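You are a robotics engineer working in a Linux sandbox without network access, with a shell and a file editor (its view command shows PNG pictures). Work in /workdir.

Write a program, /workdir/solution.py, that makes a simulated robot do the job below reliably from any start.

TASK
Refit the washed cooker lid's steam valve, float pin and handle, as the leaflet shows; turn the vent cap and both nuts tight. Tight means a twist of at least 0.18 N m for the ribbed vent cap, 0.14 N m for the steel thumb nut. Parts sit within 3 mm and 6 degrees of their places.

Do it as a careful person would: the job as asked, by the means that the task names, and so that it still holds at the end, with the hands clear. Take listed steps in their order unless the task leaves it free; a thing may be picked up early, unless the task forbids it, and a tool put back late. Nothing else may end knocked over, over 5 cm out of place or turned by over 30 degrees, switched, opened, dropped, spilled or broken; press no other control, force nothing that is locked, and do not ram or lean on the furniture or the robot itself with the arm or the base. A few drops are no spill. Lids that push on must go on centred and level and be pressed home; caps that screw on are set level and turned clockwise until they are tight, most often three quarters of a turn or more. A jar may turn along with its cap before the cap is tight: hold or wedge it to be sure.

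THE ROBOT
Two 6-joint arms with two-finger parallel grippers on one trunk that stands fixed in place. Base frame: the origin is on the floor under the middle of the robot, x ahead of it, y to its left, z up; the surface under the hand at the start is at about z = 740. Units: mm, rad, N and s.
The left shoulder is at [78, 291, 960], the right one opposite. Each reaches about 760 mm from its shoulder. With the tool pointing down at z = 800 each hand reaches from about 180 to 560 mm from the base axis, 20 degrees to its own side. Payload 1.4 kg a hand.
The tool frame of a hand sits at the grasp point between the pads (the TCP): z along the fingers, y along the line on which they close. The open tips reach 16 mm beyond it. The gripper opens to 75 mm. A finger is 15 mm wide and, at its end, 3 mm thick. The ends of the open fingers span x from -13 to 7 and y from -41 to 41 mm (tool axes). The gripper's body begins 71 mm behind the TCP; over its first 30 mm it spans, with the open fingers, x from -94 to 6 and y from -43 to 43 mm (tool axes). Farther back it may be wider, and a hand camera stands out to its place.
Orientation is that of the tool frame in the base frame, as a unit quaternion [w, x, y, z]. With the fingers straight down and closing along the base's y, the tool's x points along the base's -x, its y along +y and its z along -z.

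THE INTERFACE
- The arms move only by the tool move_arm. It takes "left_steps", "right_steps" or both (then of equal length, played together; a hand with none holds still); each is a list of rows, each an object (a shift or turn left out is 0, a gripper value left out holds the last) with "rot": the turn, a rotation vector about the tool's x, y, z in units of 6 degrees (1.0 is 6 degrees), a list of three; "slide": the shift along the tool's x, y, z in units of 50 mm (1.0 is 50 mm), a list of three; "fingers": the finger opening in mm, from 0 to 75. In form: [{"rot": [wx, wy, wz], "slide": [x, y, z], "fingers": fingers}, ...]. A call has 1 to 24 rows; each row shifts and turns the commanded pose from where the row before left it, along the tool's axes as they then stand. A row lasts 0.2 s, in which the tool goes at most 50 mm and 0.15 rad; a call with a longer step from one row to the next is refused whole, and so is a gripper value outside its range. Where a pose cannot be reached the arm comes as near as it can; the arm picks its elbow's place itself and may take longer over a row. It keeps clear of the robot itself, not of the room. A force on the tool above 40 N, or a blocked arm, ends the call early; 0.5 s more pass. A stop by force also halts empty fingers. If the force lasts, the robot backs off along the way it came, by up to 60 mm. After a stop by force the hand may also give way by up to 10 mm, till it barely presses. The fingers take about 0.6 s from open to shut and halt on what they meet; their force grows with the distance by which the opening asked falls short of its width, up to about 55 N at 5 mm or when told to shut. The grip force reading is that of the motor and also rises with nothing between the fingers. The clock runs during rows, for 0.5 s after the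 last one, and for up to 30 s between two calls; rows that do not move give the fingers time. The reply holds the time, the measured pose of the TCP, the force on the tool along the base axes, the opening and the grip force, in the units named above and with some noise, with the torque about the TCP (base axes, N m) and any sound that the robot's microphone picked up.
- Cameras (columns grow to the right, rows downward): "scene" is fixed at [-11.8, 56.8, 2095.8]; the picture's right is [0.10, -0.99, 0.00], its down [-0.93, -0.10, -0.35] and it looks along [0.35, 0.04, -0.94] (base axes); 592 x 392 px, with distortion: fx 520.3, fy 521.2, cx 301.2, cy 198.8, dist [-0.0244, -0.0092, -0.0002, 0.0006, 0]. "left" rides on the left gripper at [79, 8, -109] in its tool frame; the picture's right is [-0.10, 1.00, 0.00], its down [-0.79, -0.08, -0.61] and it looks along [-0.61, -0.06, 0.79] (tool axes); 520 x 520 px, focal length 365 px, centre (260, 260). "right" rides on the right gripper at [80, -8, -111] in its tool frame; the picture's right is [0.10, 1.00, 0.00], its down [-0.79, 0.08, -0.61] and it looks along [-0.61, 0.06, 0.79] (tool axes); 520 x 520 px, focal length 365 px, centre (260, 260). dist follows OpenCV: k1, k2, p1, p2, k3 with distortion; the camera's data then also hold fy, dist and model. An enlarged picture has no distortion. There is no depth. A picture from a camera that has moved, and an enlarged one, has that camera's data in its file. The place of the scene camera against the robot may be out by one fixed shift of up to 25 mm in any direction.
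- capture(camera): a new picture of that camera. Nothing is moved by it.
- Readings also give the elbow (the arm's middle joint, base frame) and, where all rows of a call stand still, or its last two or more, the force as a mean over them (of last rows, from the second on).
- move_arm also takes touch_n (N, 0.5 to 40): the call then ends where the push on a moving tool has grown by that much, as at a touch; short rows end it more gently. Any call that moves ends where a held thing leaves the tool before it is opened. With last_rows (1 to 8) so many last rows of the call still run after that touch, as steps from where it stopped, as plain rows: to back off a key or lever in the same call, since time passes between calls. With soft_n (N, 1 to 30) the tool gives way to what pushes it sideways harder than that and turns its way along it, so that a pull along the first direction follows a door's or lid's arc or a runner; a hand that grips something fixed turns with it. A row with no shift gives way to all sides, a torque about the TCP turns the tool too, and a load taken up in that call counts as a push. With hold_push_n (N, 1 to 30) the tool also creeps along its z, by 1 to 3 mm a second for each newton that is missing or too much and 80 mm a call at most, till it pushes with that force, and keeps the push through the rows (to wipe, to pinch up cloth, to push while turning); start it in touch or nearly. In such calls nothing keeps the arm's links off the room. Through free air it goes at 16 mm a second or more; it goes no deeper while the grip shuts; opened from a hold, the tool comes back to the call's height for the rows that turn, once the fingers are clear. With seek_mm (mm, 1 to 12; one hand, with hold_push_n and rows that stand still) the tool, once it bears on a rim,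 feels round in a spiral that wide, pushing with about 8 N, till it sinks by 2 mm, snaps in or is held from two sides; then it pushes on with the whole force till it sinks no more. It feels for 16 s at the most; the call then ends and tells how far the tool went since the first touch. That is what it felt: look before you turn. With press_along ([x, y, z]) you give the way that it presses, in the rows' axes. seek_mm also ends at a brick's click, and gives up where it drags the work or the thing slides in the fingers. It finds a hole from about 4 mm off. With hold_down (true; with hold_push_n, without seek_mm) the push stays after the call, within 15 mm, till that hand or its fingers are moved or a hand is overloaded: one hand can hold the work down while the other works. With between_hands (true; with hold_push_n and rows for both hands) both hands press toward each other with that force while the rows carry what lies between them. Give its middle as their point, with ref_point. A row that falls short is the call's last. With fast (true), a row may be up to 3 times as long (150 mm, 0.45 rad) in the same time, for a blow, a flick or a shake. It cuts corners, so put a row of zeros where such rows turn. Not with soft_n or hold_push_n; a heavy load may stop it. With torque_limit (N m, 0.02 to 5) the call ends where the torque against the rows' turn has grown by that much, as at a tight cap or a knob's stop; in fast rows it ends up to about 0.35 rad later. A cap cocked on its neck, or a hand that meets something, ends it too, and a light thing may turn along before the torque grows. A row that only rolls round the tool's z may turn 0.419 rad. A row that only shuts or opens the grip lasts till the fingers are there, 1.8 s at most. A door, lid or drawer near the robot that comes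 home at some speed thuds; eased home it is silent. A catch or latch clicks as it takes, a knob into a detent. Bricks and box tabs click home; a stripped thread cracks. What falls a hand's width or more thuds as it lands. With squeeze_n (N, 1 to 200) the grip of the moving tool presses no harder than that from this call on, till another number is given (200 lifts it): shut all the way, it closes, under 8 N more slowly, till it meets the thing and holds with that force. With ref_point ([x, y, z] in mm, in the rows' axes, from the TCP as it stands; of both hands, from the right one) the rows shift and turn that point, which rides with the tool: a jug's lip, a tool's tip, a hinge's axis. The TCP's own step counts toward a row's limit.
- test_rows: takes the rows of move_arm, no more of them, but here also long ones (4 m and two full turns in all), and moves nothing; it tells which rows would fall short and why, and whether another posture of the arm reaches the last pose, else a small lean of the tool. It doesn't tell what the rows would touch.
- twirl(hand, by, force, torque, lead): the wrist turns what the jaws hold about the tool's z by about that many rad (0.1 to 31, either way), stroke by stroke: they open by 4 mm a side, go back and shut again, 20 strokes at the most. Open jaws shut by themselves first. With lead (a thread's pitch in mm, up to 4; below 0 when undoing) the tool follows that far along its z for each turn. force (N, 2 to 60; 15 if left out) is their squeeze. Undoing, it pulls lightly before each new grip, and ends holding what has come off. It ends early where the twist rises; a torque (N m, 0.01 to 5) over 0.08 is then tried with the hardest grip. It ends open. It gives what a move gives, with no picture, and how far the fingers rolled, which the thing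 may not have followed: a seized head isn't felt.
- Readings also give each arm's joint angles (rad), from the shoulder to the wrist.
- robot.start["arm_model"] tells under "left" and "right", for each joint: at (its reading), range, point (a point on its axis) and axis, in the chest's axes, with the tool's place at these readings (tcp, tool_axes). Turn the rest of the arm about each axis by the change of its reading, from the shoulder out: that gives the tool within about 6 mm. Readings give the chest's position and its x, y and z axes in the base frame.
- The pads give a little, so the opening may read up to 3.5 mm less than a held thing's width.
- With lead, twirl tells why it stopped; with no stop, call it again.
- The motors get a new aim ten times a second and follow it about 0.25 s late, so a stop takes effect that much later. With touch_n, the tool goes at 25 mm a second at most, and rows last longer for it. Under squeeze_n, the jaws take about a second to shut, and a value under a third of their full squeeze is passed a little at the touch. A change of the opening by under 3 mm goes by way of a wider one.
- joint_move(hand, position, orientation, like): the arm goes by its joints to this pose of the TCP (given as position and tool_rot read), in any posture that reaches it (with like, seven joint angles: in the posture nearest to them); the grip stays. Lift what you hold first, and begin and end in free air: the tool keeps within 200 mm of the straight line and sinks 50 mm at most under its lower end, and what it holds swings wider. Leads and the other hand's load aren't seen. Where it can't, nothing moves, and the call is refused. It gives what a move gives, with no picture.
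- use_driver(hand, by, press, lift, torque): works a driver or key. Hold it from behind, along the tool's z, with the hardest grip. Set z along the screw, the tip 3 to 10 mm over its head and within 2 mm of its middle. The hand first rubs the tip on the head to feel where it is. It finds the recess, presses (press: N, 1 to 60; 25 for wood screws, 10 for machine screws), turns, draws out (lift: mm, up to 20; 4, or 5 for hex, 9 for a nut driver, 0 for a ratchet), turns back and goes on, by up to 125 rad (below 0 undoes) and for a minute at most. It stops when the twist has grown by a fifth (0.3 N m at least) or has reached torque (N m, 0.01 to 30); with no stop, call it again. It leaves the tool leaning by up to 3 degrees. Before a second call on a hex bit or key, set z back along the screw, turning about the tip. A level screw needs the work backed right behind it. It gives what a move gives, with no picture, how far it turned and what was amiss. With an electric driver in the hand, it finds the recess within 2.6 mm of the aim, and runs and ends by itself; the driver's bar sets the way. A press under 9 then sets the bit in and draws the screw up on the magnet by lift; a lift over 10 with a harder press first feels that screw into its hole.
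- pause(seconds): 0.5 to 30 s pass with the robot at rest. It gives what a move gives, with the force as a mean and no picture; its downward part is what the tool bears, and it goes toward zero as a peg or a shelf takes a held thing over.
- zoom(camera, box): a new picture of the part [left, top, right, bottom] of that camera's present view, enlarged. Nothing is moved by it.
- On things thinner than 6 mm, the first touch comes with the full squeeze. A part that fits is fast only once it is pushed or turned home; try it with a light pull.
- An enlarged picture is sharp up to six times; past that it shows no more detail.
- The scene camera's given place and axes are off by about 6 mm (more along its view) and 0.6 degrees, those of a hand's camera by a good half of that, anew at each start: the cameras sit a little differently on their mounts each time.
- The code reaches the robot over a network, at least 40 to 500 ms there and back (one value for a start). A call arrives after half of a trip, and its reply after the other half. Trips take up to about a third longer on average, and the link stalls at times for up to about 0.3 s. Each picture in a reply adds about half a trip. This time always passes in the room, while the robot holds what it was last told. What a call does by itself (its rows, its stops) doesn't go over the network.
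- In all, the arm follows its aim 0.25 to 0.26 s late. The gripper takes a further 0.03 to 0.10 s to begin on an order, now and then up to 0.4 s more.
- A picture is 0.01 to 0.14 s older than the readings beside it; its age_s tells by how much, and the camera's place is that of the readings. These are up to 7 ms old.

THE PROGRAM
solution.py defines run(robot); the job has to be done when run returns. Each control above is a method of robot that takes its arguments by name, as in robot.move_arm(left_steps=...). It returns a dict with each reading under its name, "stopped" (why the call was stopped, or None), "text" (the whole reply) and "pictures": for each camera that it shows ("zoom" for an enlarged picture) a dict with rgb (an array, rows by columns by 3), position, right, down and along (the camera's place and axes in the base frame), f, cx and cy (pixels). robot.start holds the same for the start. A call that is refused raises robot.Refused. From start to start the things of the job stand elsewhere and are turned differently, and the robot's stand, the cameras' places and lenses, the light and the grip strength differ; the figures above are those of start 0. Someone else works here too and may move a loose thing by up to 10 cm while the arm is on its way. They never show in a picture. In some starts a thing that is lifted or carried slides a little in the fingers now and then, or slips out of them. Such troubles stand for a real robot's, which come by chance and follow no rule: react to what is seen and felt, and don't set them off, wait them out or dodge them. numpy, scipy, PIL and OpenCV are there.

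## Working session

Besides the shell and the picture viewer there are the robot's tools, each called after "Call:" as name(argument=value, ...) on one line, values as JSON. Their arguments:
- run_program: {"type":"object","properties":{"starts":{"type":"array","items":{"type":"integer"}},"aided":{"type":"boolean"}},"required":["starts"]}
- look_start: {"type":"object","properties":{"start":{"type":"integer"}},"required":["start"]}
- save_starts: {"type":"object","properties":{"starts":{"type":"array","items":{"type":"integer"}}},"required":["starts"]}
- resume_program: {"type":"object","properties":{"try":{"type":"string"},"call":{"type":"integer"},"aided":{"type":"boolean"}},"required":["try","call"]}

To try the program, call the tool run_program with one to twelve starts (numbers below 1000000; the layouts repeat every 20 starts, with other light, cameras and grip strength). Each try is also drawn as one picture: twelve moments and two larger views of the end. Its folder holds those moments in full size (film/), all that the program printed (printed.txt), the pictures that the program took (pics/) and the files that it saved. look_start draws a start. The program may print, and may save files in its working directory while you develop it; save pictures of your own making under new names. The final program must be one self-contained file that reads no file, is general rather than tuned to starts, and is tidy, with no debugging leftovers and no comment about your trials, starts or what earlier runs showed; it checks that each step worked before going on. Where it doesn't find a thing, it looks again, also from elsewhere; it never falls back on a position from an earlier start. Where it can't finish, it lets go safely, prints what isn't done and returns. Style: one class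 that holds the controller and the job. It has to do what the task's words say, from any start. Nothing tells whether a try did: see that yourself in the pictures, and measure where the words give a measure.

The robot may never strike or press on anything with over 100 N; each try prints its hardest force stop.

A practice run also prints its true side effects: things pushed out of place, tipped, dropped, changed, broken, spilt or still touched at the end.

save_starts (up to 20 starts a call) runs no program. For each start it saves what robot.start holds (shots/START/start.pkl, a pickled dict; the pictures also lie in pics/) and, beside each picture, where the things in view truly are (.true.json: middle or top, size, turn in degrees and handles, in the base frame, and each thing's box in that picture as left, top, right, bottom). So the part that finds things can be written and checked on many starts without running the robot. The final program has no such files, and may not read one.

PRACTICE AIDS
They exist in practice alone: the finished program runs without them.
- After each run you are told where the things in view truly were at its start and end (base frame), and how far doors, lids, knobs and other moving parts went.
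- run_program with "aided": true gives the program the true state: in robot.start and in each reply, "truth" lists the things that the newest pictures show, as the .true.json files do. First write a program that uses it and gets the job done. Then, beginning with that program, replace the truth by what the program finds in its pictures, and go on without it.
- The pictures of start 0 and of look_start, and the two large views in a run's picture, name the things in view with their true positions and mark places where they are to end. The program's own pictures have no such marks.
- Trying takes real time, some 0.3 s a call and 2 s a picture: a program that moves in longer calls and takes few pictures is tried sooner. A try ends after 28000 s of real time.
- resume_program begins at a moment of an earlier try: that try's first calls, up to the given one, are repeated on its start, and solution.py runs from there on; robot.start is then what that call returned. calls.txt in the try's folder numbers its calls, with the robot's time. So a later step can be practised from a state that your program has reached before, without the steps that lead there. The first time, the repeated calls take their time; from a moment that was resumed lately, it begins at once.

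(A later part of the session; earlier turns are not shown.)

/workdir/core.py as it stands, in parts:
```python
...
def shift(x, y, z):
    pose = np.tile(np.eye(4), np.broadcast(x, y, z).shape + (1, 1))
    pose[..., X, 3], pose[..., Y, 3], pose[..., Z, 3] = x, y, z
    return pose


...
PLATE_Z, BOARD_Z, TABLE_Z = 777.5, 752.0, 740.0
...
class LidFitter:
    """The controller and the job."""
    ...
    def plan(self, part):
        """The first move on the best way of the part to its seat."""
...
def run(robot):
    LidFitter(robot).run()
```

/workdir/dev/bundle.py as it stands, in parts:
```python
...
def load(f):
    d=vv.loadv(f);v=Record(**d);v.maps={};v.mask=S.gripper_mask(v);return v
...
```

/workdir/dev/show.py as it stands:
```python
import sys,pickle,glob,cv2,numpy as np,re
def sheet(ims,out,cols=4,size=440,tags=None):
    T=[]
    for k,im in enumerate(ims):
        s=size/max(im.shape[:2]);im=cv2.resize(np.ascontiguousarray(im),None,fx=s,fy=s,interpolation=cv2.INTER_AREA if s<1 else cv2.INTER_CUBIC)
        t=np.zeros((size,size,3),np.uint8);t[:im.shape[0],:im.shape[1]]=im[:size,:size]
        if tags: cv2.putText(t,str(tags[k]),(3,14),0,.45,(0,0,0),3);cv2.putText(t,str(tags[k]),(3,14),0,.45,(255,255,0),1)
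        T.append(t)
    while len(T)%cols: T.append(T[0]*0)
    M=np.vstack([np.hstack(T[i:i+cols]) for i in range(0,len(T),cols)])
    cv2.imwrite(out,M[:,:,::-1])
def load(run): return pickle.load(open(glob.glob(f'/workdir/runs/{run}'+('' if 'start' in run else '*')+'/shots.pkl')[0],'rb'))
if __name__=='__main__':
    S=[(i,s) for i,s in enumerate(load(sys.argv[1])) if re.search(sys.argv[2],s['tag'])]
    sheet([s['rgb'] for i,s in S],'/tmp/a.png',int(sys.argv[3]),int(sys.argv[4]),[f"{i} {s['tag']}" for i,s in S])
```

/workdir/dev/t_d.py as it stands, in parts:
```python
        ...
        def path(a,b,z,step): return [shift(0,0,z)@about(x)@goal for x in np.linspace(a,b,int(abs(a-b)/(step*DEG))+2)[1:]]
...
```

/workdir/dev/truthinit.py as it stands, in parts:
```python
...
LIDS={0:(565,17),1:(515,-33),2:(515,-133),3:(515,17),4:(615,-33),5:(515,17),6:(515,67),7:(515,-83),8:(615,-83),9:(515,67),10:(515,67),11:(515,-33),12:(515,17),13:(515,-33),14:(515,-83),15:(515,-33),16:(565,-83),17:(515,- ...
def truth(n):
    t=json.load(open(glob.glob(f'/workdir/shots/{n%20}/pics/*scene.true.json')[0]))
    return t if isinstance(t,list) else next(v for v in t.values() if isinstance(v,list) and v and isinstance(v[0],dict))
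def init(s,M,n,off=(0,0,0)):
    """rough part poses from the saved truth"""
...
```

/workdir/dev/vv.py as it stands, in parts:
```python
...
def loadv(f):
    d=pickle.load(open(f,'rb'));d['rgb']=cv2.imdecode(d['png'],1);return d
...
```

```bash
cd /workdir; cat src/50_plan.py src/60_hand.py src/90_tail.py; cat build.sh dev/devmix.py dev/truthinit.py dev/pl.py
```

```text
    # Planning: which hand takes a part how, and whether it must be set down on the way.

    def ratings(self, arm, part, tools, openings, least=0.7):
        """How well the hand can be at these poses, and come to them, with its fingers so far open."""
        leeway, room = np.full((2, *tools.shape[:-2]), -1.0)
        down = tools[..., Z, Z] < -0.25
        leeway[down] = np.minimum(self.leeway(arm, tools[down]), self.leeway(arm, shift(0, 0, 35) @ tools[down]) + 0.05)
        for opening in np.unique(openings):
            able = (leeway > 0) & (openings == opening)
            room[able] = np.inf
            for back in (0, 25):
                if able.any():
                    room[able] = np.minimum(room[able], self.clearance(tools[able] @ shift(0, 0, -back), opening, part))
                    able &= room > least
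        rating = 1.2 * np.sqrt(np.clip(leeway / 0.25, 0, 1)) + np.minimum(room, 3) / 3 - 2.2
        return np.where(room > least, rating - 0.15 * np.abs(self.joints_for(arm, tools)[..., 5]), -np.inf)

    def station(self, part, poses, gap, costs=0.0):
        """Poses of the part that serve alike, with each hand's best one and its rating for each grasp."""
        tools, openings = poses @ part.grasps[:, None], np.minimum(OPEN, part.widths + 2 * gap)[:, None]
        ratings = np.array([self.ratings(arm, part, tools, openings) for arm in self.arms]) - costs
        return Record(poses=poses, costs=costs, best=ratings.argmax(axis=2), rating=ratings.max(axis=2))

    def departure(self, part, pose):
        """The station where the part is taken up; a tight fit of the open fingers counts less."""
        wide, narrow = (self.station(part, pose @ part.likenesses, gap, cost) for gap, cost in ((7, 0), (4, 0.6)))
        roomy = wide.rating > narrow.rating
        return Record(poses=wide.poses, best=np.where(roomy, wide.best, narrow.best), gap=np.where(roomy, 7, 4),
                      rating=np.maximum(wide.rating, narrow.rating))

    def landings(self, part, attitude, spot):
        """The poses from which the part comes to rest in this attitude when let go, and the cost of their slant."""
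        attitudes = (attitude @ part.likenesses[:, None] @ part.leans).reshape(-1, 4, 4)
        return self.resting(part, attitudes, *spot), 2 * np.tile(lean(part.leans), len(part.likenesses))

    def link(self, part, start, end):
        """The best move of the part from one station to another."""
        values = start.rating + end.rating + part.merits
        hand, grasp = best = np.unravel_index(values.argmax(), values.shape)
        return Record(value=values[best], arm=self.arms[hand], width=part.widths[grasp], gap=start.gap[best], end=end,
                      grasp=part.likenesses[start.best[best]] @ part.grasps[grasp], final=False)

    def free_spots(self, part, count):
        """Flat, free places near the robot where the part can be set down."""
        x, y = grid(np.arange(320, 620, 20), np.arange(-360, 440, 20))
        size = np.hypot(*part.points[:, :2].T).max()
        spots = np.column_stack([x, y, np.zeros(len(x))])
        spots[:, Z] = self.ground_under(spots)
        around = spots[:, None] + arc(0, 0, 0, size + 12, pieces=12)
        flat = (self.ground_under(around.reshape(-1, 3)).reshape(len(spots), -1) == spots[:, 2:]).all(axis=1)
        things = [(pose, solid) for pose, solid in self.solids(part) if solid.half.max() < 200]
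        room = self.distances(spots + (0, 0, 8), things) - size
        costs = np.hypot(x - 365, 0.3 * y) + 4 * np.maximum(45 - room, 0) + 1e4 * (~flat | (room < 12))
        chosen = []
        for _ in range(count):
            chosen.append(spots[costs.argmin()])
            costs = costs + 1e3 * (norm(spots - chosen[-1], axis=1) < 130)
        return chosen

    def plan(self, part):
        """The first move on the best way of the part to its seat."""
        start = self.departure(part, part.pose)
        seat = self.station(part, shift(0, 0, 1) @ self.lid @ part.seat @ part.likenesses, 4)
        direct = self.link(part, start, seat)
        direct.final = True
        if direct.value > -2.3:
            return direct
        attitudes = turns(Z, 0, 1 if part.round else 180, 30)
        if part.round and lean(part.pose) > 45 * DEG:
            attitudes = np.vstack([attitudes, turns(Z, 0, 360, 30) @ spin(Y, np.pi / 2)])
        stops = [(attitude, spot) for spot in self.free_spots(part, 3 if len(attitudes) < 7 else 2) for attitude in attitudes]
        arrivals = [self.station(part, poses, 4, costs) for poses, costs in (self.landings(part, *stop) for stop in stops)]
        departures = [self.departure(part, self.resting(part, attitude, *spot)) for attitude, spot in stops]
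        onward = np.array([self.link(part, departure, seat).value for departure in departures])
        between = np.array([[self.link(part, departure, arrival).value for arrival in arrivals] for departure in departures])
        for _ in range(3):
            onward = np.maximum(onward, (between + onward).max(axis=1) - 1)
        moves = [self.link(part, start, arrival) for arrival in arrivals]
        values = [move.value + rest - 1 for move, rest in zip(moves, onward)]
        if max(values) > direct.value:
            return moves[int(np.argmax(values))]
        if not np.isfinite(direct.value):
            raise Setback(f'no hand can take the {part.name} where it lies')
        return direct

    # Picking up and putting down.

    def log(self, *words):
        pass

    def middle(self, part, pose):
        return apply(pose, (part.points.min(axis=0) + part.points.max(axis=0)) / 2)[0]

    def span(self, part):
        return 1.15 * norm(np.ptp(part.points, axis=0)) + 14

    def screens(self, but=None):
        """The figures that may hide something on the lid."""
        return [(part.shape, part.pose) for part in self.parts if part.done and part is not but]

    def align(self, part, pose, near):
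        """The likeness of a part's pose that is nearest to another pose of it."""
        if not part.round:
            poses = pose @ part.likenesses
            return poses[norm(offset(near, poses)[:, :3], axis=1).argmin()]
        if part.shape.ball:
            return frame(near[:3, :3], pose[:3, 3])
        axis = np.cross(near[:3, Z], pose[:3, Z])
        turn = unit(axis) * np.arctan2(norm(axis), near[:3, Z] @ pose[:3, Z])
        return nudge(near, np.r_[turn, pose[:3, 3] - near[:3, 3]])

    def pick(self, part, move):
        arm, opening = move.arm, min(OPEN, move.width + 14)
        self.call_on(arm)
        self.travel(arm, shift(0, 0, 30) @ part.pose @ move.grasp @ shift(0, 0, -25), OPEN)
        view = self.look(arm, self.middle(part, part.pose), self.span(part) + 10)
        fit = self.locate(view, part.shape, [part.pose], self.spread(1.5, (4, 4, 1.5)), 4, reach=15)
        self.log('hover', part.name, round(fit.score, 2), offset(part.pose, fit.pose) / self.spread(1, 1))
        if fit.score < 0.45:
            part.pose = None
            raise Setback(f'the {part.name} is not where it was')
        level = self.align(part, frame(part.pose[:3, :3], fit.pose[:3, 3]), part.pose)
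        part.pose = level if part.round else fit.pose
        goal = part.pose @ move.grasp
        self.grip(arm, opening, rest=0)
        self.steer(arm, goal @ shift(0, 0, -25), 2, 3, 2)
        self.steer(arm, goal @ shift(0, 0, -8), 1.5, 2, 2)
        self.steer(arm, goal, 1.2, 1.2)
        arm.held, arm.hold = part, inv(self.tool(arm)) @ part.pose
        self.grip(arm, 0, squeeze_n=200)
        self.log('gripped', arm.opening, self.reply[f'{arm.name}_finger_force'])
        if abs(arm.opening + 1 - move.width) > 4:
            raise Setback(f'the fingers missed the {part.name}')
        part.pose = None
        self.glide(arm, shift(0, 0, 35) @ self.tool(arm))
        self.check_hold(arm)

    def check_hold(self, arm, view=None):
        """Measures how the part sits in the fingers."""
        part = arm.held
        view = view or self.look(arm, self.middle(part, self.tool(arm) @ arm.hold), self.span(part))
        inner = Record(**{**vars(view), 'pose': inv(view.tool) @ view.pose, 'mask': None if part.round else view.mask})
        fit = self.locate(inner, part.shape, [arm.hold], self.spread((1, 3, 1), (2.5, 1.5, 2.5)), 5)
        self.log('hold', part.name, round(fit.score, 2), offset(arm.hold, fit.pose) / self.spread(1, 1), fit.pose[:3, 3])
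        if fit.score < 0.35:
            raise Setback(f'the {part.name} is not to be seen in the fingers')
        arm.hold = fit.pose

    def tool_for(self, arm, target, near):
        """The tool's pose, turned much like near, that brings what it holds to the target."""
        return self.align(arm.held, target, near @ arm.hold) @ inv(arm.hold)

    def sight_seat(self, arm, lid):
        """Measures the held part and the lid from one standpoint; returns the lid's pose as seen from there."""
        part = arm.held
        held, seat = self.middle(part, self.tool(arm) @ arm.hold), (lid @ part.seat)[:3, 3]
        views = [self.look(arm), self.look(arm, (held + seat) / 2, self.span(part) + norm(held - seat))]
        self.check_hold(arm, views[1])
        screens = self.screens() + [(part.shape, views[1].tool @ arm.hold)]
        spread = self.spread(0.4, 2.5)
        first = self.refine([(views[0], LID)], lid, self.lid, spread, screens)
        fit = self.refine([(view, LID) for view in views], first.pose, self.lid, spread, screens, (6, 4, 3, 2, 2))
        self.log('lid', round(first.score, 2), round(fit.score, 2), offset(self.lid, fit.pose) / self.spread(1, 1))
        if fit.score < 0.35:
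            raise Setback('the lid is not to be made out')
        return fit.pose

    def line_up(self, arm, near):
        """Steers the held part to just over its seat. Returns the tool's pose for the seat itself."""
        part, lid = arm.held, self.lid
        over = shift(0, 0, part.mouth + part.berth)
        self.travel(arm, shift(0, 0, 18) @ over @ self.tool_for(arm, lid @ part.seat, near))
        lid = self.sight_seat(arm, lid)
        goal = self.tool_for(arm, lid @ part.seat, near)
        self.steer(arm, shift(0, 0, 8) @ over @ goal, 2, 3, 2)
        for _ in range(3):
            self.steer(arm, over @ goal, 0.7, 2)
            lid = self.sight_seat(arm, lid)
            goal = self.tool_for(arm, lid @ part.seat, near)
            miss = offset(self.tool(arm) @ arm.hold, goal @ arm.hold)
            self.log('miss', miss / self.spread(1, 1))
            if norm(miss[3:5]) < 1.2 and norm(miss[:3]) < 1.5 * DEG:
                break
        return goal

    def let_go(self, arm, gap=4.0):
        part = arm.held
        part.pose, arm.held, arm.hold = self.tool(arm) @ arm.hold, None, None
        self.grip(arm, arm.opening + 2 + 2 * gap)
        self.glide(arm, self.tool(arm) @ shift(0, 0, -22))
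        self.glide(arm, shift(0, 0, 25) @ self.tool(arm), fingers=OPEN)

    def check_seat(self, arm, part):
        seat = self.lid @ part.seat
        views = [self.look(arm), self.look(arm, self.middle(part, seat), self.span(part) + 15)]
        screens = self.screens(part)
        lid = self.refine([(view, LID) for view in views], self.lid, self.lid, self.spread(0.4, 2.5),
                          screens + [(part.shape, seat)])
        fit = self.locate(views[1], part.shape, [lid.pose @ part.seat], self.spread(3, 2.5), 5, screens + [(LID, lid.pose)])
        self.log('seated', part.name, round(lid.score, 2), round(fit.score, 2),
                 offset(lid.pose @ part.seat, fit.pose) / self.spread(1, 1))


def run(robot):
    LidFitter(robot).run()
#!/bin/bash
# build.sh [dev tail]: core.py is the program proper; solution.py gets the dev tail if one is named
cd /workdir; cat src/[0-9]*.py > core.py; cp core.py solution.py
[ -n "$1" ] && cat "$1" >> solution.py
python3 -c "import solution" && wc -l core.py
# dev-only mixin: logging, pictures with overlays, checkpoints
import pickle,time,os,json,numpy as np,cv2
np.set_printoptions(precision=2,suppress=True,linewidth=220)
class Count:
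    def __init__(s,robot,owner): s._r=robot;s._o=owner;s.start=robot.start;s.Refused=robot.Refused;s.n=0
    def __getattr__(s,k):
        f=getattr(s._r,k)
        def g(**a):
            r=f(**a);s.n+=1
            if r.get('truth'): s._o.truth=r['truth']
            if k not in('zoom','capture'):
                h=a.get('hand') or ('left' if 'left_steps' in a else 'right')
                if r.get('stopped') or 'sound' in r['text'].lower() or 'hear' in r['text'].lower() or k=='twirl': s._o.log('  CALL',k,'stopped:',r.get('stopped'),'|',[l for l in r['text'].split('\n') if not l.startswith(('left_','right_','chest','clock'))])
            return r
        return g
def make(Base,mod):
  class Dev(Base):
    def __init__(s,robot):
        s.f=open('log.txt','a');s.t0=time.time();s.truth=s.truth0=robot.start.get('truth');s.views=[];s.step='';s.last=None
        os.makedirs('v',exist_ok=True)
        c=Count(robot,s)
        if 'left' not in c.start.get('pictures',{}) or 'right' not in c.start['pictures']: c.start=dict(c.start,pictures=pickle.load(open('/workdir/shots/0/start.pkl','rb'))['pictures'])
        super().__init__(c)
    def log(s,*a): print(f'[{s.robot.n if hasattr(s,"robot") else 0} {time.time()-s.t0:.0f}s]',*a,file=s.f,flush=True)
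    def look(s,arm,point=None,span=0.):
        s.flush();v=super().look(arm,point,span);v.id=s.robot.n;v.arm=arm.name;v.fits=[];v.step=s.step;v.read=arm.read;v.mount=arm.mount;v.reply={k:x for k,x in s.reply.items() if k.startswith(arm.name)};s.last=v;return v
    def flush(s):
        v=s.last
        if v is not None:
            d={k:x for k,x in vars(v).items() if k not in('maps','mask','rgb')};d['png']=cv2.imencode('.png',v.rgb)[1]
            pickle.dump(d,open(f'v/{v.id:04d}.pkl','wb'))
        s.last=None
    def refine(s,sights,pose,guess,spread,screens=(),*a,**k):
        r=super().refine(sights,pose,guess,spread,screens,*a,**k)
        for v,shape in sights:
            if hasattr(v,'fits'):
                name='lid' if shape is mod['LID'] else next((p.name for p in s.parts if p.shape is shape),'other')
                v.fits.append(dict(name=name,pose=r.pose,score=r.score,spots=s.edge_marks(v,shape,r.pose,5,screens)[1].astype(np.float32)))
        return r
    def save_state(s,tag='',**extra):
        s.take(s.robot.pause(seconds=0.5))
        st=dict(lid=s.lid,arms=s.arms,parts=[{k:x for k,x in vars(p).items()} for p in s.parts],n=s.robot.n,truth0=s.truth0,tag=tag,extra=extra)
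        pickle.dump(st,open(f'state_{s.robot.n}_{s.reply["clock"]:.1f}.pkl','wb'));s.log('STATE',s.robot.n,tag)
    def resume(s):
        import glob,re
        s.n=int(re.search(r'start(\d+)',os.getcwd())[1]);s.tag=None;c=s.reply['clock']
        if c<1: return False
        F=glob.glob(f'/workdir/runs/*_start{s.n}/state_*_*.pkl');path=min(F,key=lambda f:abs(float(f[:-4].split('_')[-1])-c))
        s.log('RESUME',path,c)
        st=pickle.load(open(path,'rb'));s.tag=st['tag'];s.extra=st['extra'];s.lid=st['lid'];s.arms=[type(a)(**{**vars(a),**vars(b)}) for a,b in zip(s.arms,st['arms'])];s.robot.n=st['n'];s.truth0=st['truth0']
        for p,d in zip(s.parts,st['parts']):
            for k,x in d.items():
                if k in('pose','done','failures','doubt'): setattr(p,k,x)
        for a in s.arms:
            if a.held is not None: a.held=next(p for p in s.parts if p.name==a.held.name)
        return True
  return Dev
import numpy as np,pickle,json,glob
KEY={'sealing ring':'ring','valve body':'body','valve ball':'ball','vent cap':'cap','float pin':'pin','handle':'handle','left nut':'nut','right nut':'nut'}
LIDS={0:(565,17),1:(515,-33),2:(515,-133),3:(515,17),4:(615,-33),5:(515,17),6:(515,67),7:(515,-83),8:(615,-83),9:(515,67),10:(515,67),11:(515,-33),12:(515,17),13:(515,-33),14:(515,-83),15:(515,-33),16:(565,-83),17:(515,-83),18:(515,67),19:(515,-83)}
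def truth(n):
    t=json.load(open(glob.glob(f'/workdir/shots/{n%20}/pics/*scene.true.json')[0]))
    return t if isinstance(t,list) else next(v for v in t.values() if isinstance(v,list) and v and isinstance(v[0],dict))
def init(s,M,n,off=(0,0,0)):
    """rough part poses from the saved truth"""
    T=truth(n);nuts=sorted([t for t in T if 'nut' in t['name']],key=lambda t:-t['centre'][1]);spin,shift,DEG=M['spin'],M['shift'],M['DEG']
    for p in s.parts:
        t=nuts.pop(0) if 'nut' in p.name else next(t for t in T if KEY[p.name] in t['name'].split())
        tl=t['tilt']*DEG
        A=spin(2,t['yaw']*DEG)@(spin(0,tl) if p.name=='handle' and tl>1 else spin(1,tl if tl>1 and 'ball' not in p.name else 0))
        c=(p.points.min(0)+p.points.max(0))/2
        p.pose=shift(*(np.array(t['centre'])+off))@A@shift(*-c)
import sys,pickle,time;sys.path.insert(0,'/workdir/dev');sys.path.insert(0,'/workdir')
from core import *
import core,truthinit
np.set_printoptions(precision=2,suppress=True,linewidth=200)
def ht(T): return f"h{np.arctan2(-T[0,1],T[1,1])/DEG:.0f} t{np.arctan2(np.cross(T[:3,1],[0,0,1])@T[:3,2],-T[2,2])/DEG:.0f}"+(f" c{np.arcsin(T[2,1])/DEG:.0f}" if abs(T[2,1])>.1 else '')
for n in map(int,sys.argv[1:]):
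    s=LidFitter(Record(start=pickle.load(open(f'/workdir/shots/{n}/start.pkl','rb'))));s.lid=shift(*truthinit.LIDS[n],PLATE_Z);truthinit.init(s,vars(core),n)
    out=[];t0=time.time()
    for p in s.parts:
        o=[]
        for k in range(5):
            try: m=s.plan(p)
            except Setback as e: o.append('FAIL');break
            T=m.end.poses@m.grasp if False else m.end.poses@(inv(p.likenesses[0])@p.likenesses[0])
            G=m.grasp;L=[l for l in p.likenesses if np.abs(p.grasps-inv(l)@G).max(axis=(1,2)).min()<1e-6][0];g=inv(L)@G
            r=s.ratings(m.arm,p,m.end.poses@g,np.array(min(75,m.width+8)))-m.end.costs;E=m.end.poses[r.argmax()]
            if m.value<-1.8 or not m.final or o: o.append(f"{m.arm.name[0]} {m.value:.1f} w{m.width:.0f}+{m.gap} {ht(p.pose@m.grasp)}>{ht(E@g)}"+('' if m.final else f" @{E[0,3]:.0f},{E[1,3]:.0f},{lean(E)/DEG:.0f}"))
            if m.final: break
            p.pose=m.end.poses[len(p.leans)//2]
        p.pose=s.lid@p.seat
        if o: out.append(p.name.split()[-1]+': '+' / '.join(o))
    print(n,f'{time.time()-t0:.0f}s',' | '.join(out),flush=True)
```

```bash
cd /workdir; kill -- -$(cat /tmp/bash_jobs.1000/738afa506405/pid) 2>/dev/null; pkill -f dev/pl.py; cat dev/vv.py; cat dev/t_h.py; cat dev/t_d.py
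```

```text
# vv.py run ids(comma, a-b ranges, or regex on step) [cols size] [raw]
import sys,glob,pickle,cv2,numpy as np,re
sys.path.insert(0,'/workdir/dev')
from show import sheet
def rundir(run): return sorted(glob.glob(f'/workdir/runs/{run}'+('' if 'start' in run else '*')))[0]
def loadv(f):
    d=pickle.load(open(f,'rb'));d['rgb']=cv2.imdecode(d['png'],1);return d
def overlay(d,best=True):
    im=d['rgb'].copy();B={}
    for f in d['fits']:
        if f['name'] not in B or f['score']>=B[f['name']]['score']-.03: B[f['name']]=f
    for f in B.values():
        if f['name']=='other' or f['score']<.3 and len(B)>2: continue
        for p in f['spots']: cv2.circle(im,tuple(np.round(p*8).astype(int)),6,(0,255,0) if f['name']!='lid' else (0,200,255),-1,cv2.LINE_AA,3)
    return im,' '.join(f"{k[:5]}{f['score']:.2f}" for k,f in B.items() if k!='other')
if __name__=='__main__':
    ims,tags=[],[]
    for spec in sys.argv[1].split('+'):
        run,sel=spec.split(':')
        for f in sorted(glob.glob(rundir(run)+'/v/*.pkl')):
            i=int(f[-8:-4])
            if re.fullmatch(r'[\d,\-]+',sel):
                if not any(int(r.split('-')[0])<=i<=int(r.split('-')[-1]) for r in sel.split(',')): continue
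                d=loadv(f)
            else:
                d=loadv(f)
                if not re.search(sel,d['step']): continue
            im,t=overlay(d);ims.append(d['rgb'] if 'raw' in sys.argv else im);tags.append(f"{i} {d['arm'][0]} {t}")
    sheet(ims[:48],'/tmp/a.png',int(sys.argv[2]) if len(sys.argv)>2 else 4,int(sys.argv[3]) if len(sys.argv)>3 else 400,tags)

import sys,os,re,traceback; sys.path.insert(0,'/workdir/dev')
import devmix,truthinit
def run(robot):
    s=devmix.make(LidFitter,globals())(robot);s.resume()
    try:
        for arm in s.arms[::-1]:
            arm.aim=arm.read
        for arm in s.arms[::-1]:
            s.call_on(arm);J=[]
            for k in range(7):
                h,t,c=s.random.uniform((-85,-25,-25),(85,25,25),(300,3)).T*DEG
                P=s.vantages(arm,s.lid[:3,3]+(-20,0,15),230,h,t+25*DEG,c)
                fit=np.minimum(s.leeway(arm,P)-.1,(s.clearance(P,OPEN)-15)/100);D=P[:,:3,:3]@arm.mount[:3,2]
                nov=norm(D[:,None]-np.array(J),axis=2).min(1) if J else 0
                i=np.argmax(nov+20*np.minimum(fit,0));J.append(D[i]);s.travel(arm,P[i],OPEN)
                s.step='wide';v=s.look(arm);f=s.locate(v,LID,[s.lid],s.spread(1,4),5,s.screens());s.log(f.score)
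                for p,sp in (((-40,72,15),90),((-40,-72,15),90),((-40,0,25),110),((40,-55,12),50)):
                    s.step='zoom';s.look(arm,apply(s.lid,p)[0],sp)
    except Exception: s.log(traceback.format_exc())
    finally: s.flush()

import sys,os,re,traceback; sys.path.insert(0,'/workdir/dev')
import devmix,truthinit
def run(robot):
    s=devmix.make(LidFitter,globals())(robot);n=int(re.search(r'start(\d+)',os.getcwd())[1])
    def tr(k): return str([(x['centre'],x['yaw'],x['tilt']) for x in s.truth or [] if k in x['name'].split() and x['centre'][2]>775])
    try:
        s.resume();arm=next(a for a in s.arms if a.held);part=arm.held;h=arm.name;key=part.name.split()[-1];goal=s.extra['goal'];s.step='turn'
        def FM(): return s.reply['clock'],'lag',offset(arm.read,arm.aim)/s.spread(1,1),'F',np.array(s.reply[h+'_contact_force']),'M',np.array(s.reply[h+'_moment']),arm.opening
        c=(goal@arm.hold)[:3,3]
        def about(a): return shift(*c)@spin(Z,a)@shift(*-c)
        A=np.arange(-120,121,5)*DEG;P=shift(0,0,2)@about(A)@goal
        ok=(s.leeway(arm,P)>0.03)&(s.clearance(P,arm.opening+10,part)>0);s.log(A[ok]/DEG)
        lo,hi=A[ok].min(),A[ok].max();a=s.extra.get('a',0);w=50 if key=='cap' else 20;z=0 if key=='cap' else 6
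        def path(a,b,z,step): return [shift(0,0,z)@about(x)@goal for x in np.linspace(a,b,int(abs(a-b)/(step*DEG))+2)[1:]]
        def regrip(to):
            s.grip(arm,w+13,rest=0)
            if key=='cap': arm.aim=arm.read;s.reaim(arm)
            s.follow(arm,path(a,to,z+1,7),rest=0);s.log('  back',*FM());s.reaim(arm);s.log('  reaim',*FM(),offset(s.tool(arm),shift(0,0,z+1)@about(to)@goal)/s.spread(1,1))
            s.grip(arm,0,squeeze_n=200,rest=0);s.log('  shut',*FM())
        for k in range(24):
            if k or key=='cap': regrip(hi);a=hi
            st=s.follow(arm,path(a,lo,z-1,6 if z>.6 else 3),torque_limit=0.3 if key=='cap' else .25);a=lo
            s.look(arm);s.log('TURN %d'%k,st,*FM(),tr(key))
            if key=='nut': z=max(0,min(x['centre'][2] for x in s.truth if 'nut' in x['name'] and x['centre'][2]>780)-791.5)
            if st: break
        a=offset(goal,s.tool(arm))[2];s.log('at',a/DEG);mid=min(hi,(lo+hi)/2+20*DEG);regrip(mid);a=mid;s.save_state('stopped',goal=goal,a=a)
        for k in range(14):
            s.follow(arm,path(a,a-3*DEG,z,1.6),rest=2,torque_limit=5);a-=3*DEG;s.look(arm);s.log('PROBE',k,*FM(),tr(key),tr('lid'),[l for l in s.reply['text'].split('\n') if not l.startswith(('left','right','chest','clock'))])
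    except Exception: s.log(traceback.format_exc())
    finally: s.flush()
```

View /workdir/start0/pics/000_scene.png

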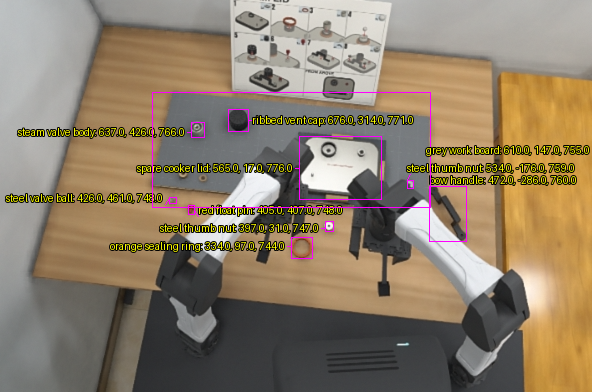

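```bash
cd /workdir; cat > /tmp/lay.py <<'E'
import sys;sys.path.insert(0,'dev')
import truthinit
for n in range(20):
    T=truthinit.truth(n);o=[]
    for k in ('ring','body','ball','cap','pin','handle','nut'):
        for t in T:
            if k in t['name'].split(): o.append(f"{k[:3]} {t['centre'][0]:.0f},{t['centre'][1]:.0f}"+(f" t{t['tilt']:.0f}" if t['tilt']>3 and k!='ball' else '')+(f" y{t['yaw']:.0f}" if k=='handle' else ''))
    print(n,truthinit.LIDS[n],' | '.join(o))
print(truthinit.truth(3)[0])
E
python3 /tmp/lay.py
cat > /tmp/prof.py <<'E'
import sys,pickle,time,cProfile,pstats;sys.path.insert(0,'/workdir/dev');sys.path.insert(0,'/workdir')
from core import *
import core,truthinit
n=0
s=LidFitter(Record(start=pickle.load(open(f'/workdir/shots/{n}/start.pkl','rb'))));s.lid=shift(*truthinit.LIDS[n],PLATE_Z);truthinit.init(s,vars(core),n)
for p in s.parts: print(p.name,len(p.grasps),len(p.likenesses),len(p.leans),len(p.points))
cProfile.run('s.plan(s.parts[0])','/tmp/pr');pstats.Stats('/tmp/pr').sort_stats('cumtime').print_stats(14)
E
python3 /tmp/prof.py | cut -c1-150
```

```text
0 (565, 17) rin 334,97 | bod 637,426 | bal 426,461 | cap 676,314 | pin 405,407 t90 | han 472,-286 y-148 | nut 534,-176 | nut 397,31
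1 (515, -33) rin 598,134 | bod 354,288 | bal 357,378 | cap 614,318 | pin 392,236 | han 510,-198 y0 | nut 388,-223 | nut 589,-255
2 (515, -133) rin 280,-19 | bod 603,105 | bal 595,294 | cap 529,85 | pin 435,359 | han 386,-328 y-93 | nut 500,-288 | nut 596,-380
3 (515, 17) rin 497,178 | bod 467,330 | bal 535,487 | cap 629,362 | pin 352,140 | han 378,-133 t6 y171 | nut 593,-202 | nut 400,-193 t90
4 (615, -33) rin 370,274 | bod 496,196 t31 | bal 544,475 | cap 733,215 | pin 498,414 | han 470,-308 y-42 | nut 474,-151 | nut 667,-275
5 (515, 17) rin 414,282 | bod 551,388 | bal 628,171 | cap 461,537 t25 | pin 544,185 | han 352,-161 y-105 | nut 520,-223 | nut 432,-261
6 (515, 67) rin 261,394 | bod 501,509 | bal 488,324 | cap 364,347 | pin 574,523 | han 609,-137 y-119 | nut 418,-108 | nut 380,-38
7 (515, -83) rin 497,163 | bod 564,276 | bal 487,60 | cap 369,215 | pin 425,253 | han 375,-257 t6 y-14 | nut 347,-40 | nut 357,-108
8 (615, -83) rin 465,284 | bod 501,117 | bal 496,215 | cap 576,197 | pin 755,159 | han 519,-323 y131 | nut 544,-200 | nut 712,-345
9 (515, 67) rin 429,581 t20 | bod 547,226 | bal 577,390 | cap 391,227 t18 | pin 393,414 | han 578,-149 y-77 | nut 386,-209 | nut 516,-196
10 (515, 67) rin 324,128 | bod 348,218 | bal 612,392 | cap 615,249 | pin 473,543 | han 545,-99 y-157 | nut 478,-240 | nut 361,-105
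11 (515, -33) rin 297,216 | bod 522,175 | bal 458,426 | cap 468,277 | pin 361,83 | han 356,-219 t94 y-104 | nut 539,-329 | nut 350,-22
12 (515, 17) rin 427,528 t20 | bod 357,196 | bal 501,291 | cap 602,325 | pin 596,239 | han 555,-213 t6 y-74 | nut 365,91 | nut 348,-11
13 (515, -33) rin 498,405 | bod 393,402 t26 | bal 550,168 | cap 364,223 | pin 574,110 | han 461,-189 y-166 | nut 511,-347 | nut 508,-301
14 (515, -83) rin 306,-130 | bod 578,197 | bal 374,359 | cap 602,117 | pin 475,100 | han 510,-248 y0 | nut 568,-291 | nut 567,-343 t90
15 (515, -33) rin 506,143 | bod 583,279 | bal 388,223 | cap 502,474 | pin 396,356 t90 | han 373,-136 y-105 | nut 373,19 | nut 555,-263
16 (565, -83) rin 463,114 | bod 397,326 | bal 527,238 | cap 405,232 | pin 549,299 | han 432,-155 y-84 | nut 676,-148 | nut 438,-4 t90
17 (515, -83) rin 422,150 | bod 495,146 | bal 433,329 | cap 597,232 | pin 379,278 | han 348,-267 y-97 | nut 577,-331 | nut 557,-248
18 (515, 67) rin 284,160 | bod 537,256 | bal 395,520 | cap 484,556 | pin 611,302 | han 372,-213 t8 y-119 | nut 345,-33 | nut 547,-174
19 (515, -83) rin 348,38 | bod 468,412 | bal 550,392 | cap 597,282 | pin 571,182 | han 487,77 y-162 | nut 355,-227 | nut 499,-367 t180
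{'name': 'orange sealing ring', 'centre': [497.0, 178.0, 756.0], 'size': [55.0, 55.0, 8.0], 'yaw': -36.0, 'tilt': 0, 'foot_top_z': [752.0, 760.0], 'box': [241, 165, 263, 186]}
sealing ring 350 24 1 50
valve body 350 24 3 50
valve ball 7 336 1 50
vent cap 350 24 3 50
float pin 350 24 1 100
handle 665 2 3 140
left nut 350 24 3 100
right nut 350 24 3 100
Mon Dec 21 19:20:09 2026    /tmp/pr

         23601 function calls in 5.308 seconds

   Ordered by: cumulative time
   List reduced from 121 to 14 due to restriction <14>

   ncalls  tottime  percall  cumtime  percall filename:lineno(function)
        1    0.000    0.000    5.308    5.308 {built-in method builtins.exec}
        1    0.000    0.000    5.308    5.308 <string>:1(<module>)
        1    0.000    0.000    5.308    5.308 /workdir/core.py:904(plan)
        3    0.004    0.001    5.307    1.769 /workdir/core.py:862(station)
        6    0.016    0.003    5.303    0.884 /workdir/core.py:847(ratings)
       12    0.016    0.001    5.144    0.429 /workdir/core.py:725(clearance)
       12    1.826    0.152    5.001    0.417 /workdir/core.py:710(distances)
        1    0.000    0.000    4.890    4.890 /workdir/core.py:868(departure)
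        3    0.000    0.000    4.890    1.630 /workdir/core.py:870(<genexpr>)
      387    2.779    0.007    2.779    0.007 {method 'reduce' of 'numpy.ufunc' objects}
      171    0.002    0.000    1.998    0.012 {method 'max' of 'numpy.ndarray' objects}
       18    0.029    0.002    0.132    0.007 /workdir/core.py:319(joints_for)
```

```bash
cd /workdir; python3 dev/vv.py '009_start1:survey+009_start4:survey+009_start9:survey' 5 360 raw; ls runs/009_start1/v | wc -l; python3 - <<'E'
import sys,glob;sys.path.insert(0,'dev')
from vv import *
for f in sorted(glob.glob('runs/009_start1/v/*.pkl')):
    d=loadv(f)
    if d['step']=='survey': print(f,d.keys(),d['f'],d['pose'][:3,3]);
E
```

```text
30
runs/009_start1/v/0094.pkl dict_keys(['f', 'centre', 'pose', 'tool', 'joints', 'opening', 'id', 'arm', 'fits', 'step', 'png', 'rgb']) 364.8 [ 183.7839062  -323.40644122 1068.27528988]
runs/009_start1/v/0096.pkl dict_keys(['f', 'centre', 'pose', 'tool', 'joints', 'opening', 'id', 'arm', 'fits', 'step', 'png', 'rgb']) 364.8 [ 352.29344898 -328.46668362 1067.10349882]
runs/009_start1/v/0098.pkl dict_keys(['f', 'centre', 'pose', 'tool', 'joints', 'opening', 'id', 'arm', 'fits', 'step', 'png', 'rgb']) 364.8 [ 468.97108001 -327.63777033 1033.2897964 ]
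runs/009_start1/v/0100.pkl dict_keys(['f', 'centre', 'pose', 'tool', 'joints', 'opening', 'id', 'arm', 'fits', 'step', 'png', 'rgb']) 364.8 [ 473.00624017 -165.64377886 1023.04138252]
runs/009_start1/v/0102.pkl dict_keys(['f', 'centre', 'pose', 'tool', 'joints', 'opening', 'id', 'arm', 'fits', 'step', 'png', 'rgb']) 364.8 [ 374.35742505 -153.56903356 1065.71889948]
runs/009_start1/v/0104.pkl dict_keys(['f', 'centre', 'pose', 'tool', 'joints', 'opening', 'id', 'arm', 'fits', 'step', 'png', 'rgb']) 364.8 [ 225.55716895 -181.43992534 1068.89280321]
runs/009_start1/v/0114.pkl dict_keys(['f', 'centre', 'pose', 'tool', 'joints', 'opening', 'id', 'arm', 'fits', 'step', 'png', 'rgb']) 364.8 [ 201.62965426  404.91794156 1068.0233032 ]
runs/009_start1/v/0116.pkl dict_keys(['f', 'centre', 'pose', 'tool', 'joints', 'opening', 'id', 'arm', 'fits', 'step', 'png', 'rgb']) 364.8 [ 329.07506274  421.9418577  1052.53462122]
runs/009_start1/v/0118.pkl dict_keys(['f', 'centre', 'pose', 'tool', 'joints', 'opening', 'id', 'arm', 'fits', 'step', 'png', 'rgb']) 364.8 [ 448.80512508  425.74471321 1010.64887597]
runs/009_start1/v/0120.pkl dict_keys(['f', 'centre', 'pose', 'tool', 'joints', 'opening', 'id', 'arm', 'fits', 'step', 'png', 'rgb']) 364.8 [ 458.74623643  265.7981644  1017.78241834]
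runs/009_start1/v/0122.pkl dict_keys(['f', 'centre', 'pose', 'tool', 'joints', 'opening', 'id', 'arm', 'fits', 'step', 'png', 'rgb']) 364.8 [ 339.05794141  264.35803236 1053.76103913]
runs/009_start1/v/0124.pkl dict_keys(['f', 'centre', 'pose', 'tool', 'joints', 'opening', 'id', 'arm', 'fits', 'step', 'png', 'rgb']) 364.8 [ 193.07187964  272.55867742 1068.24358621]
```

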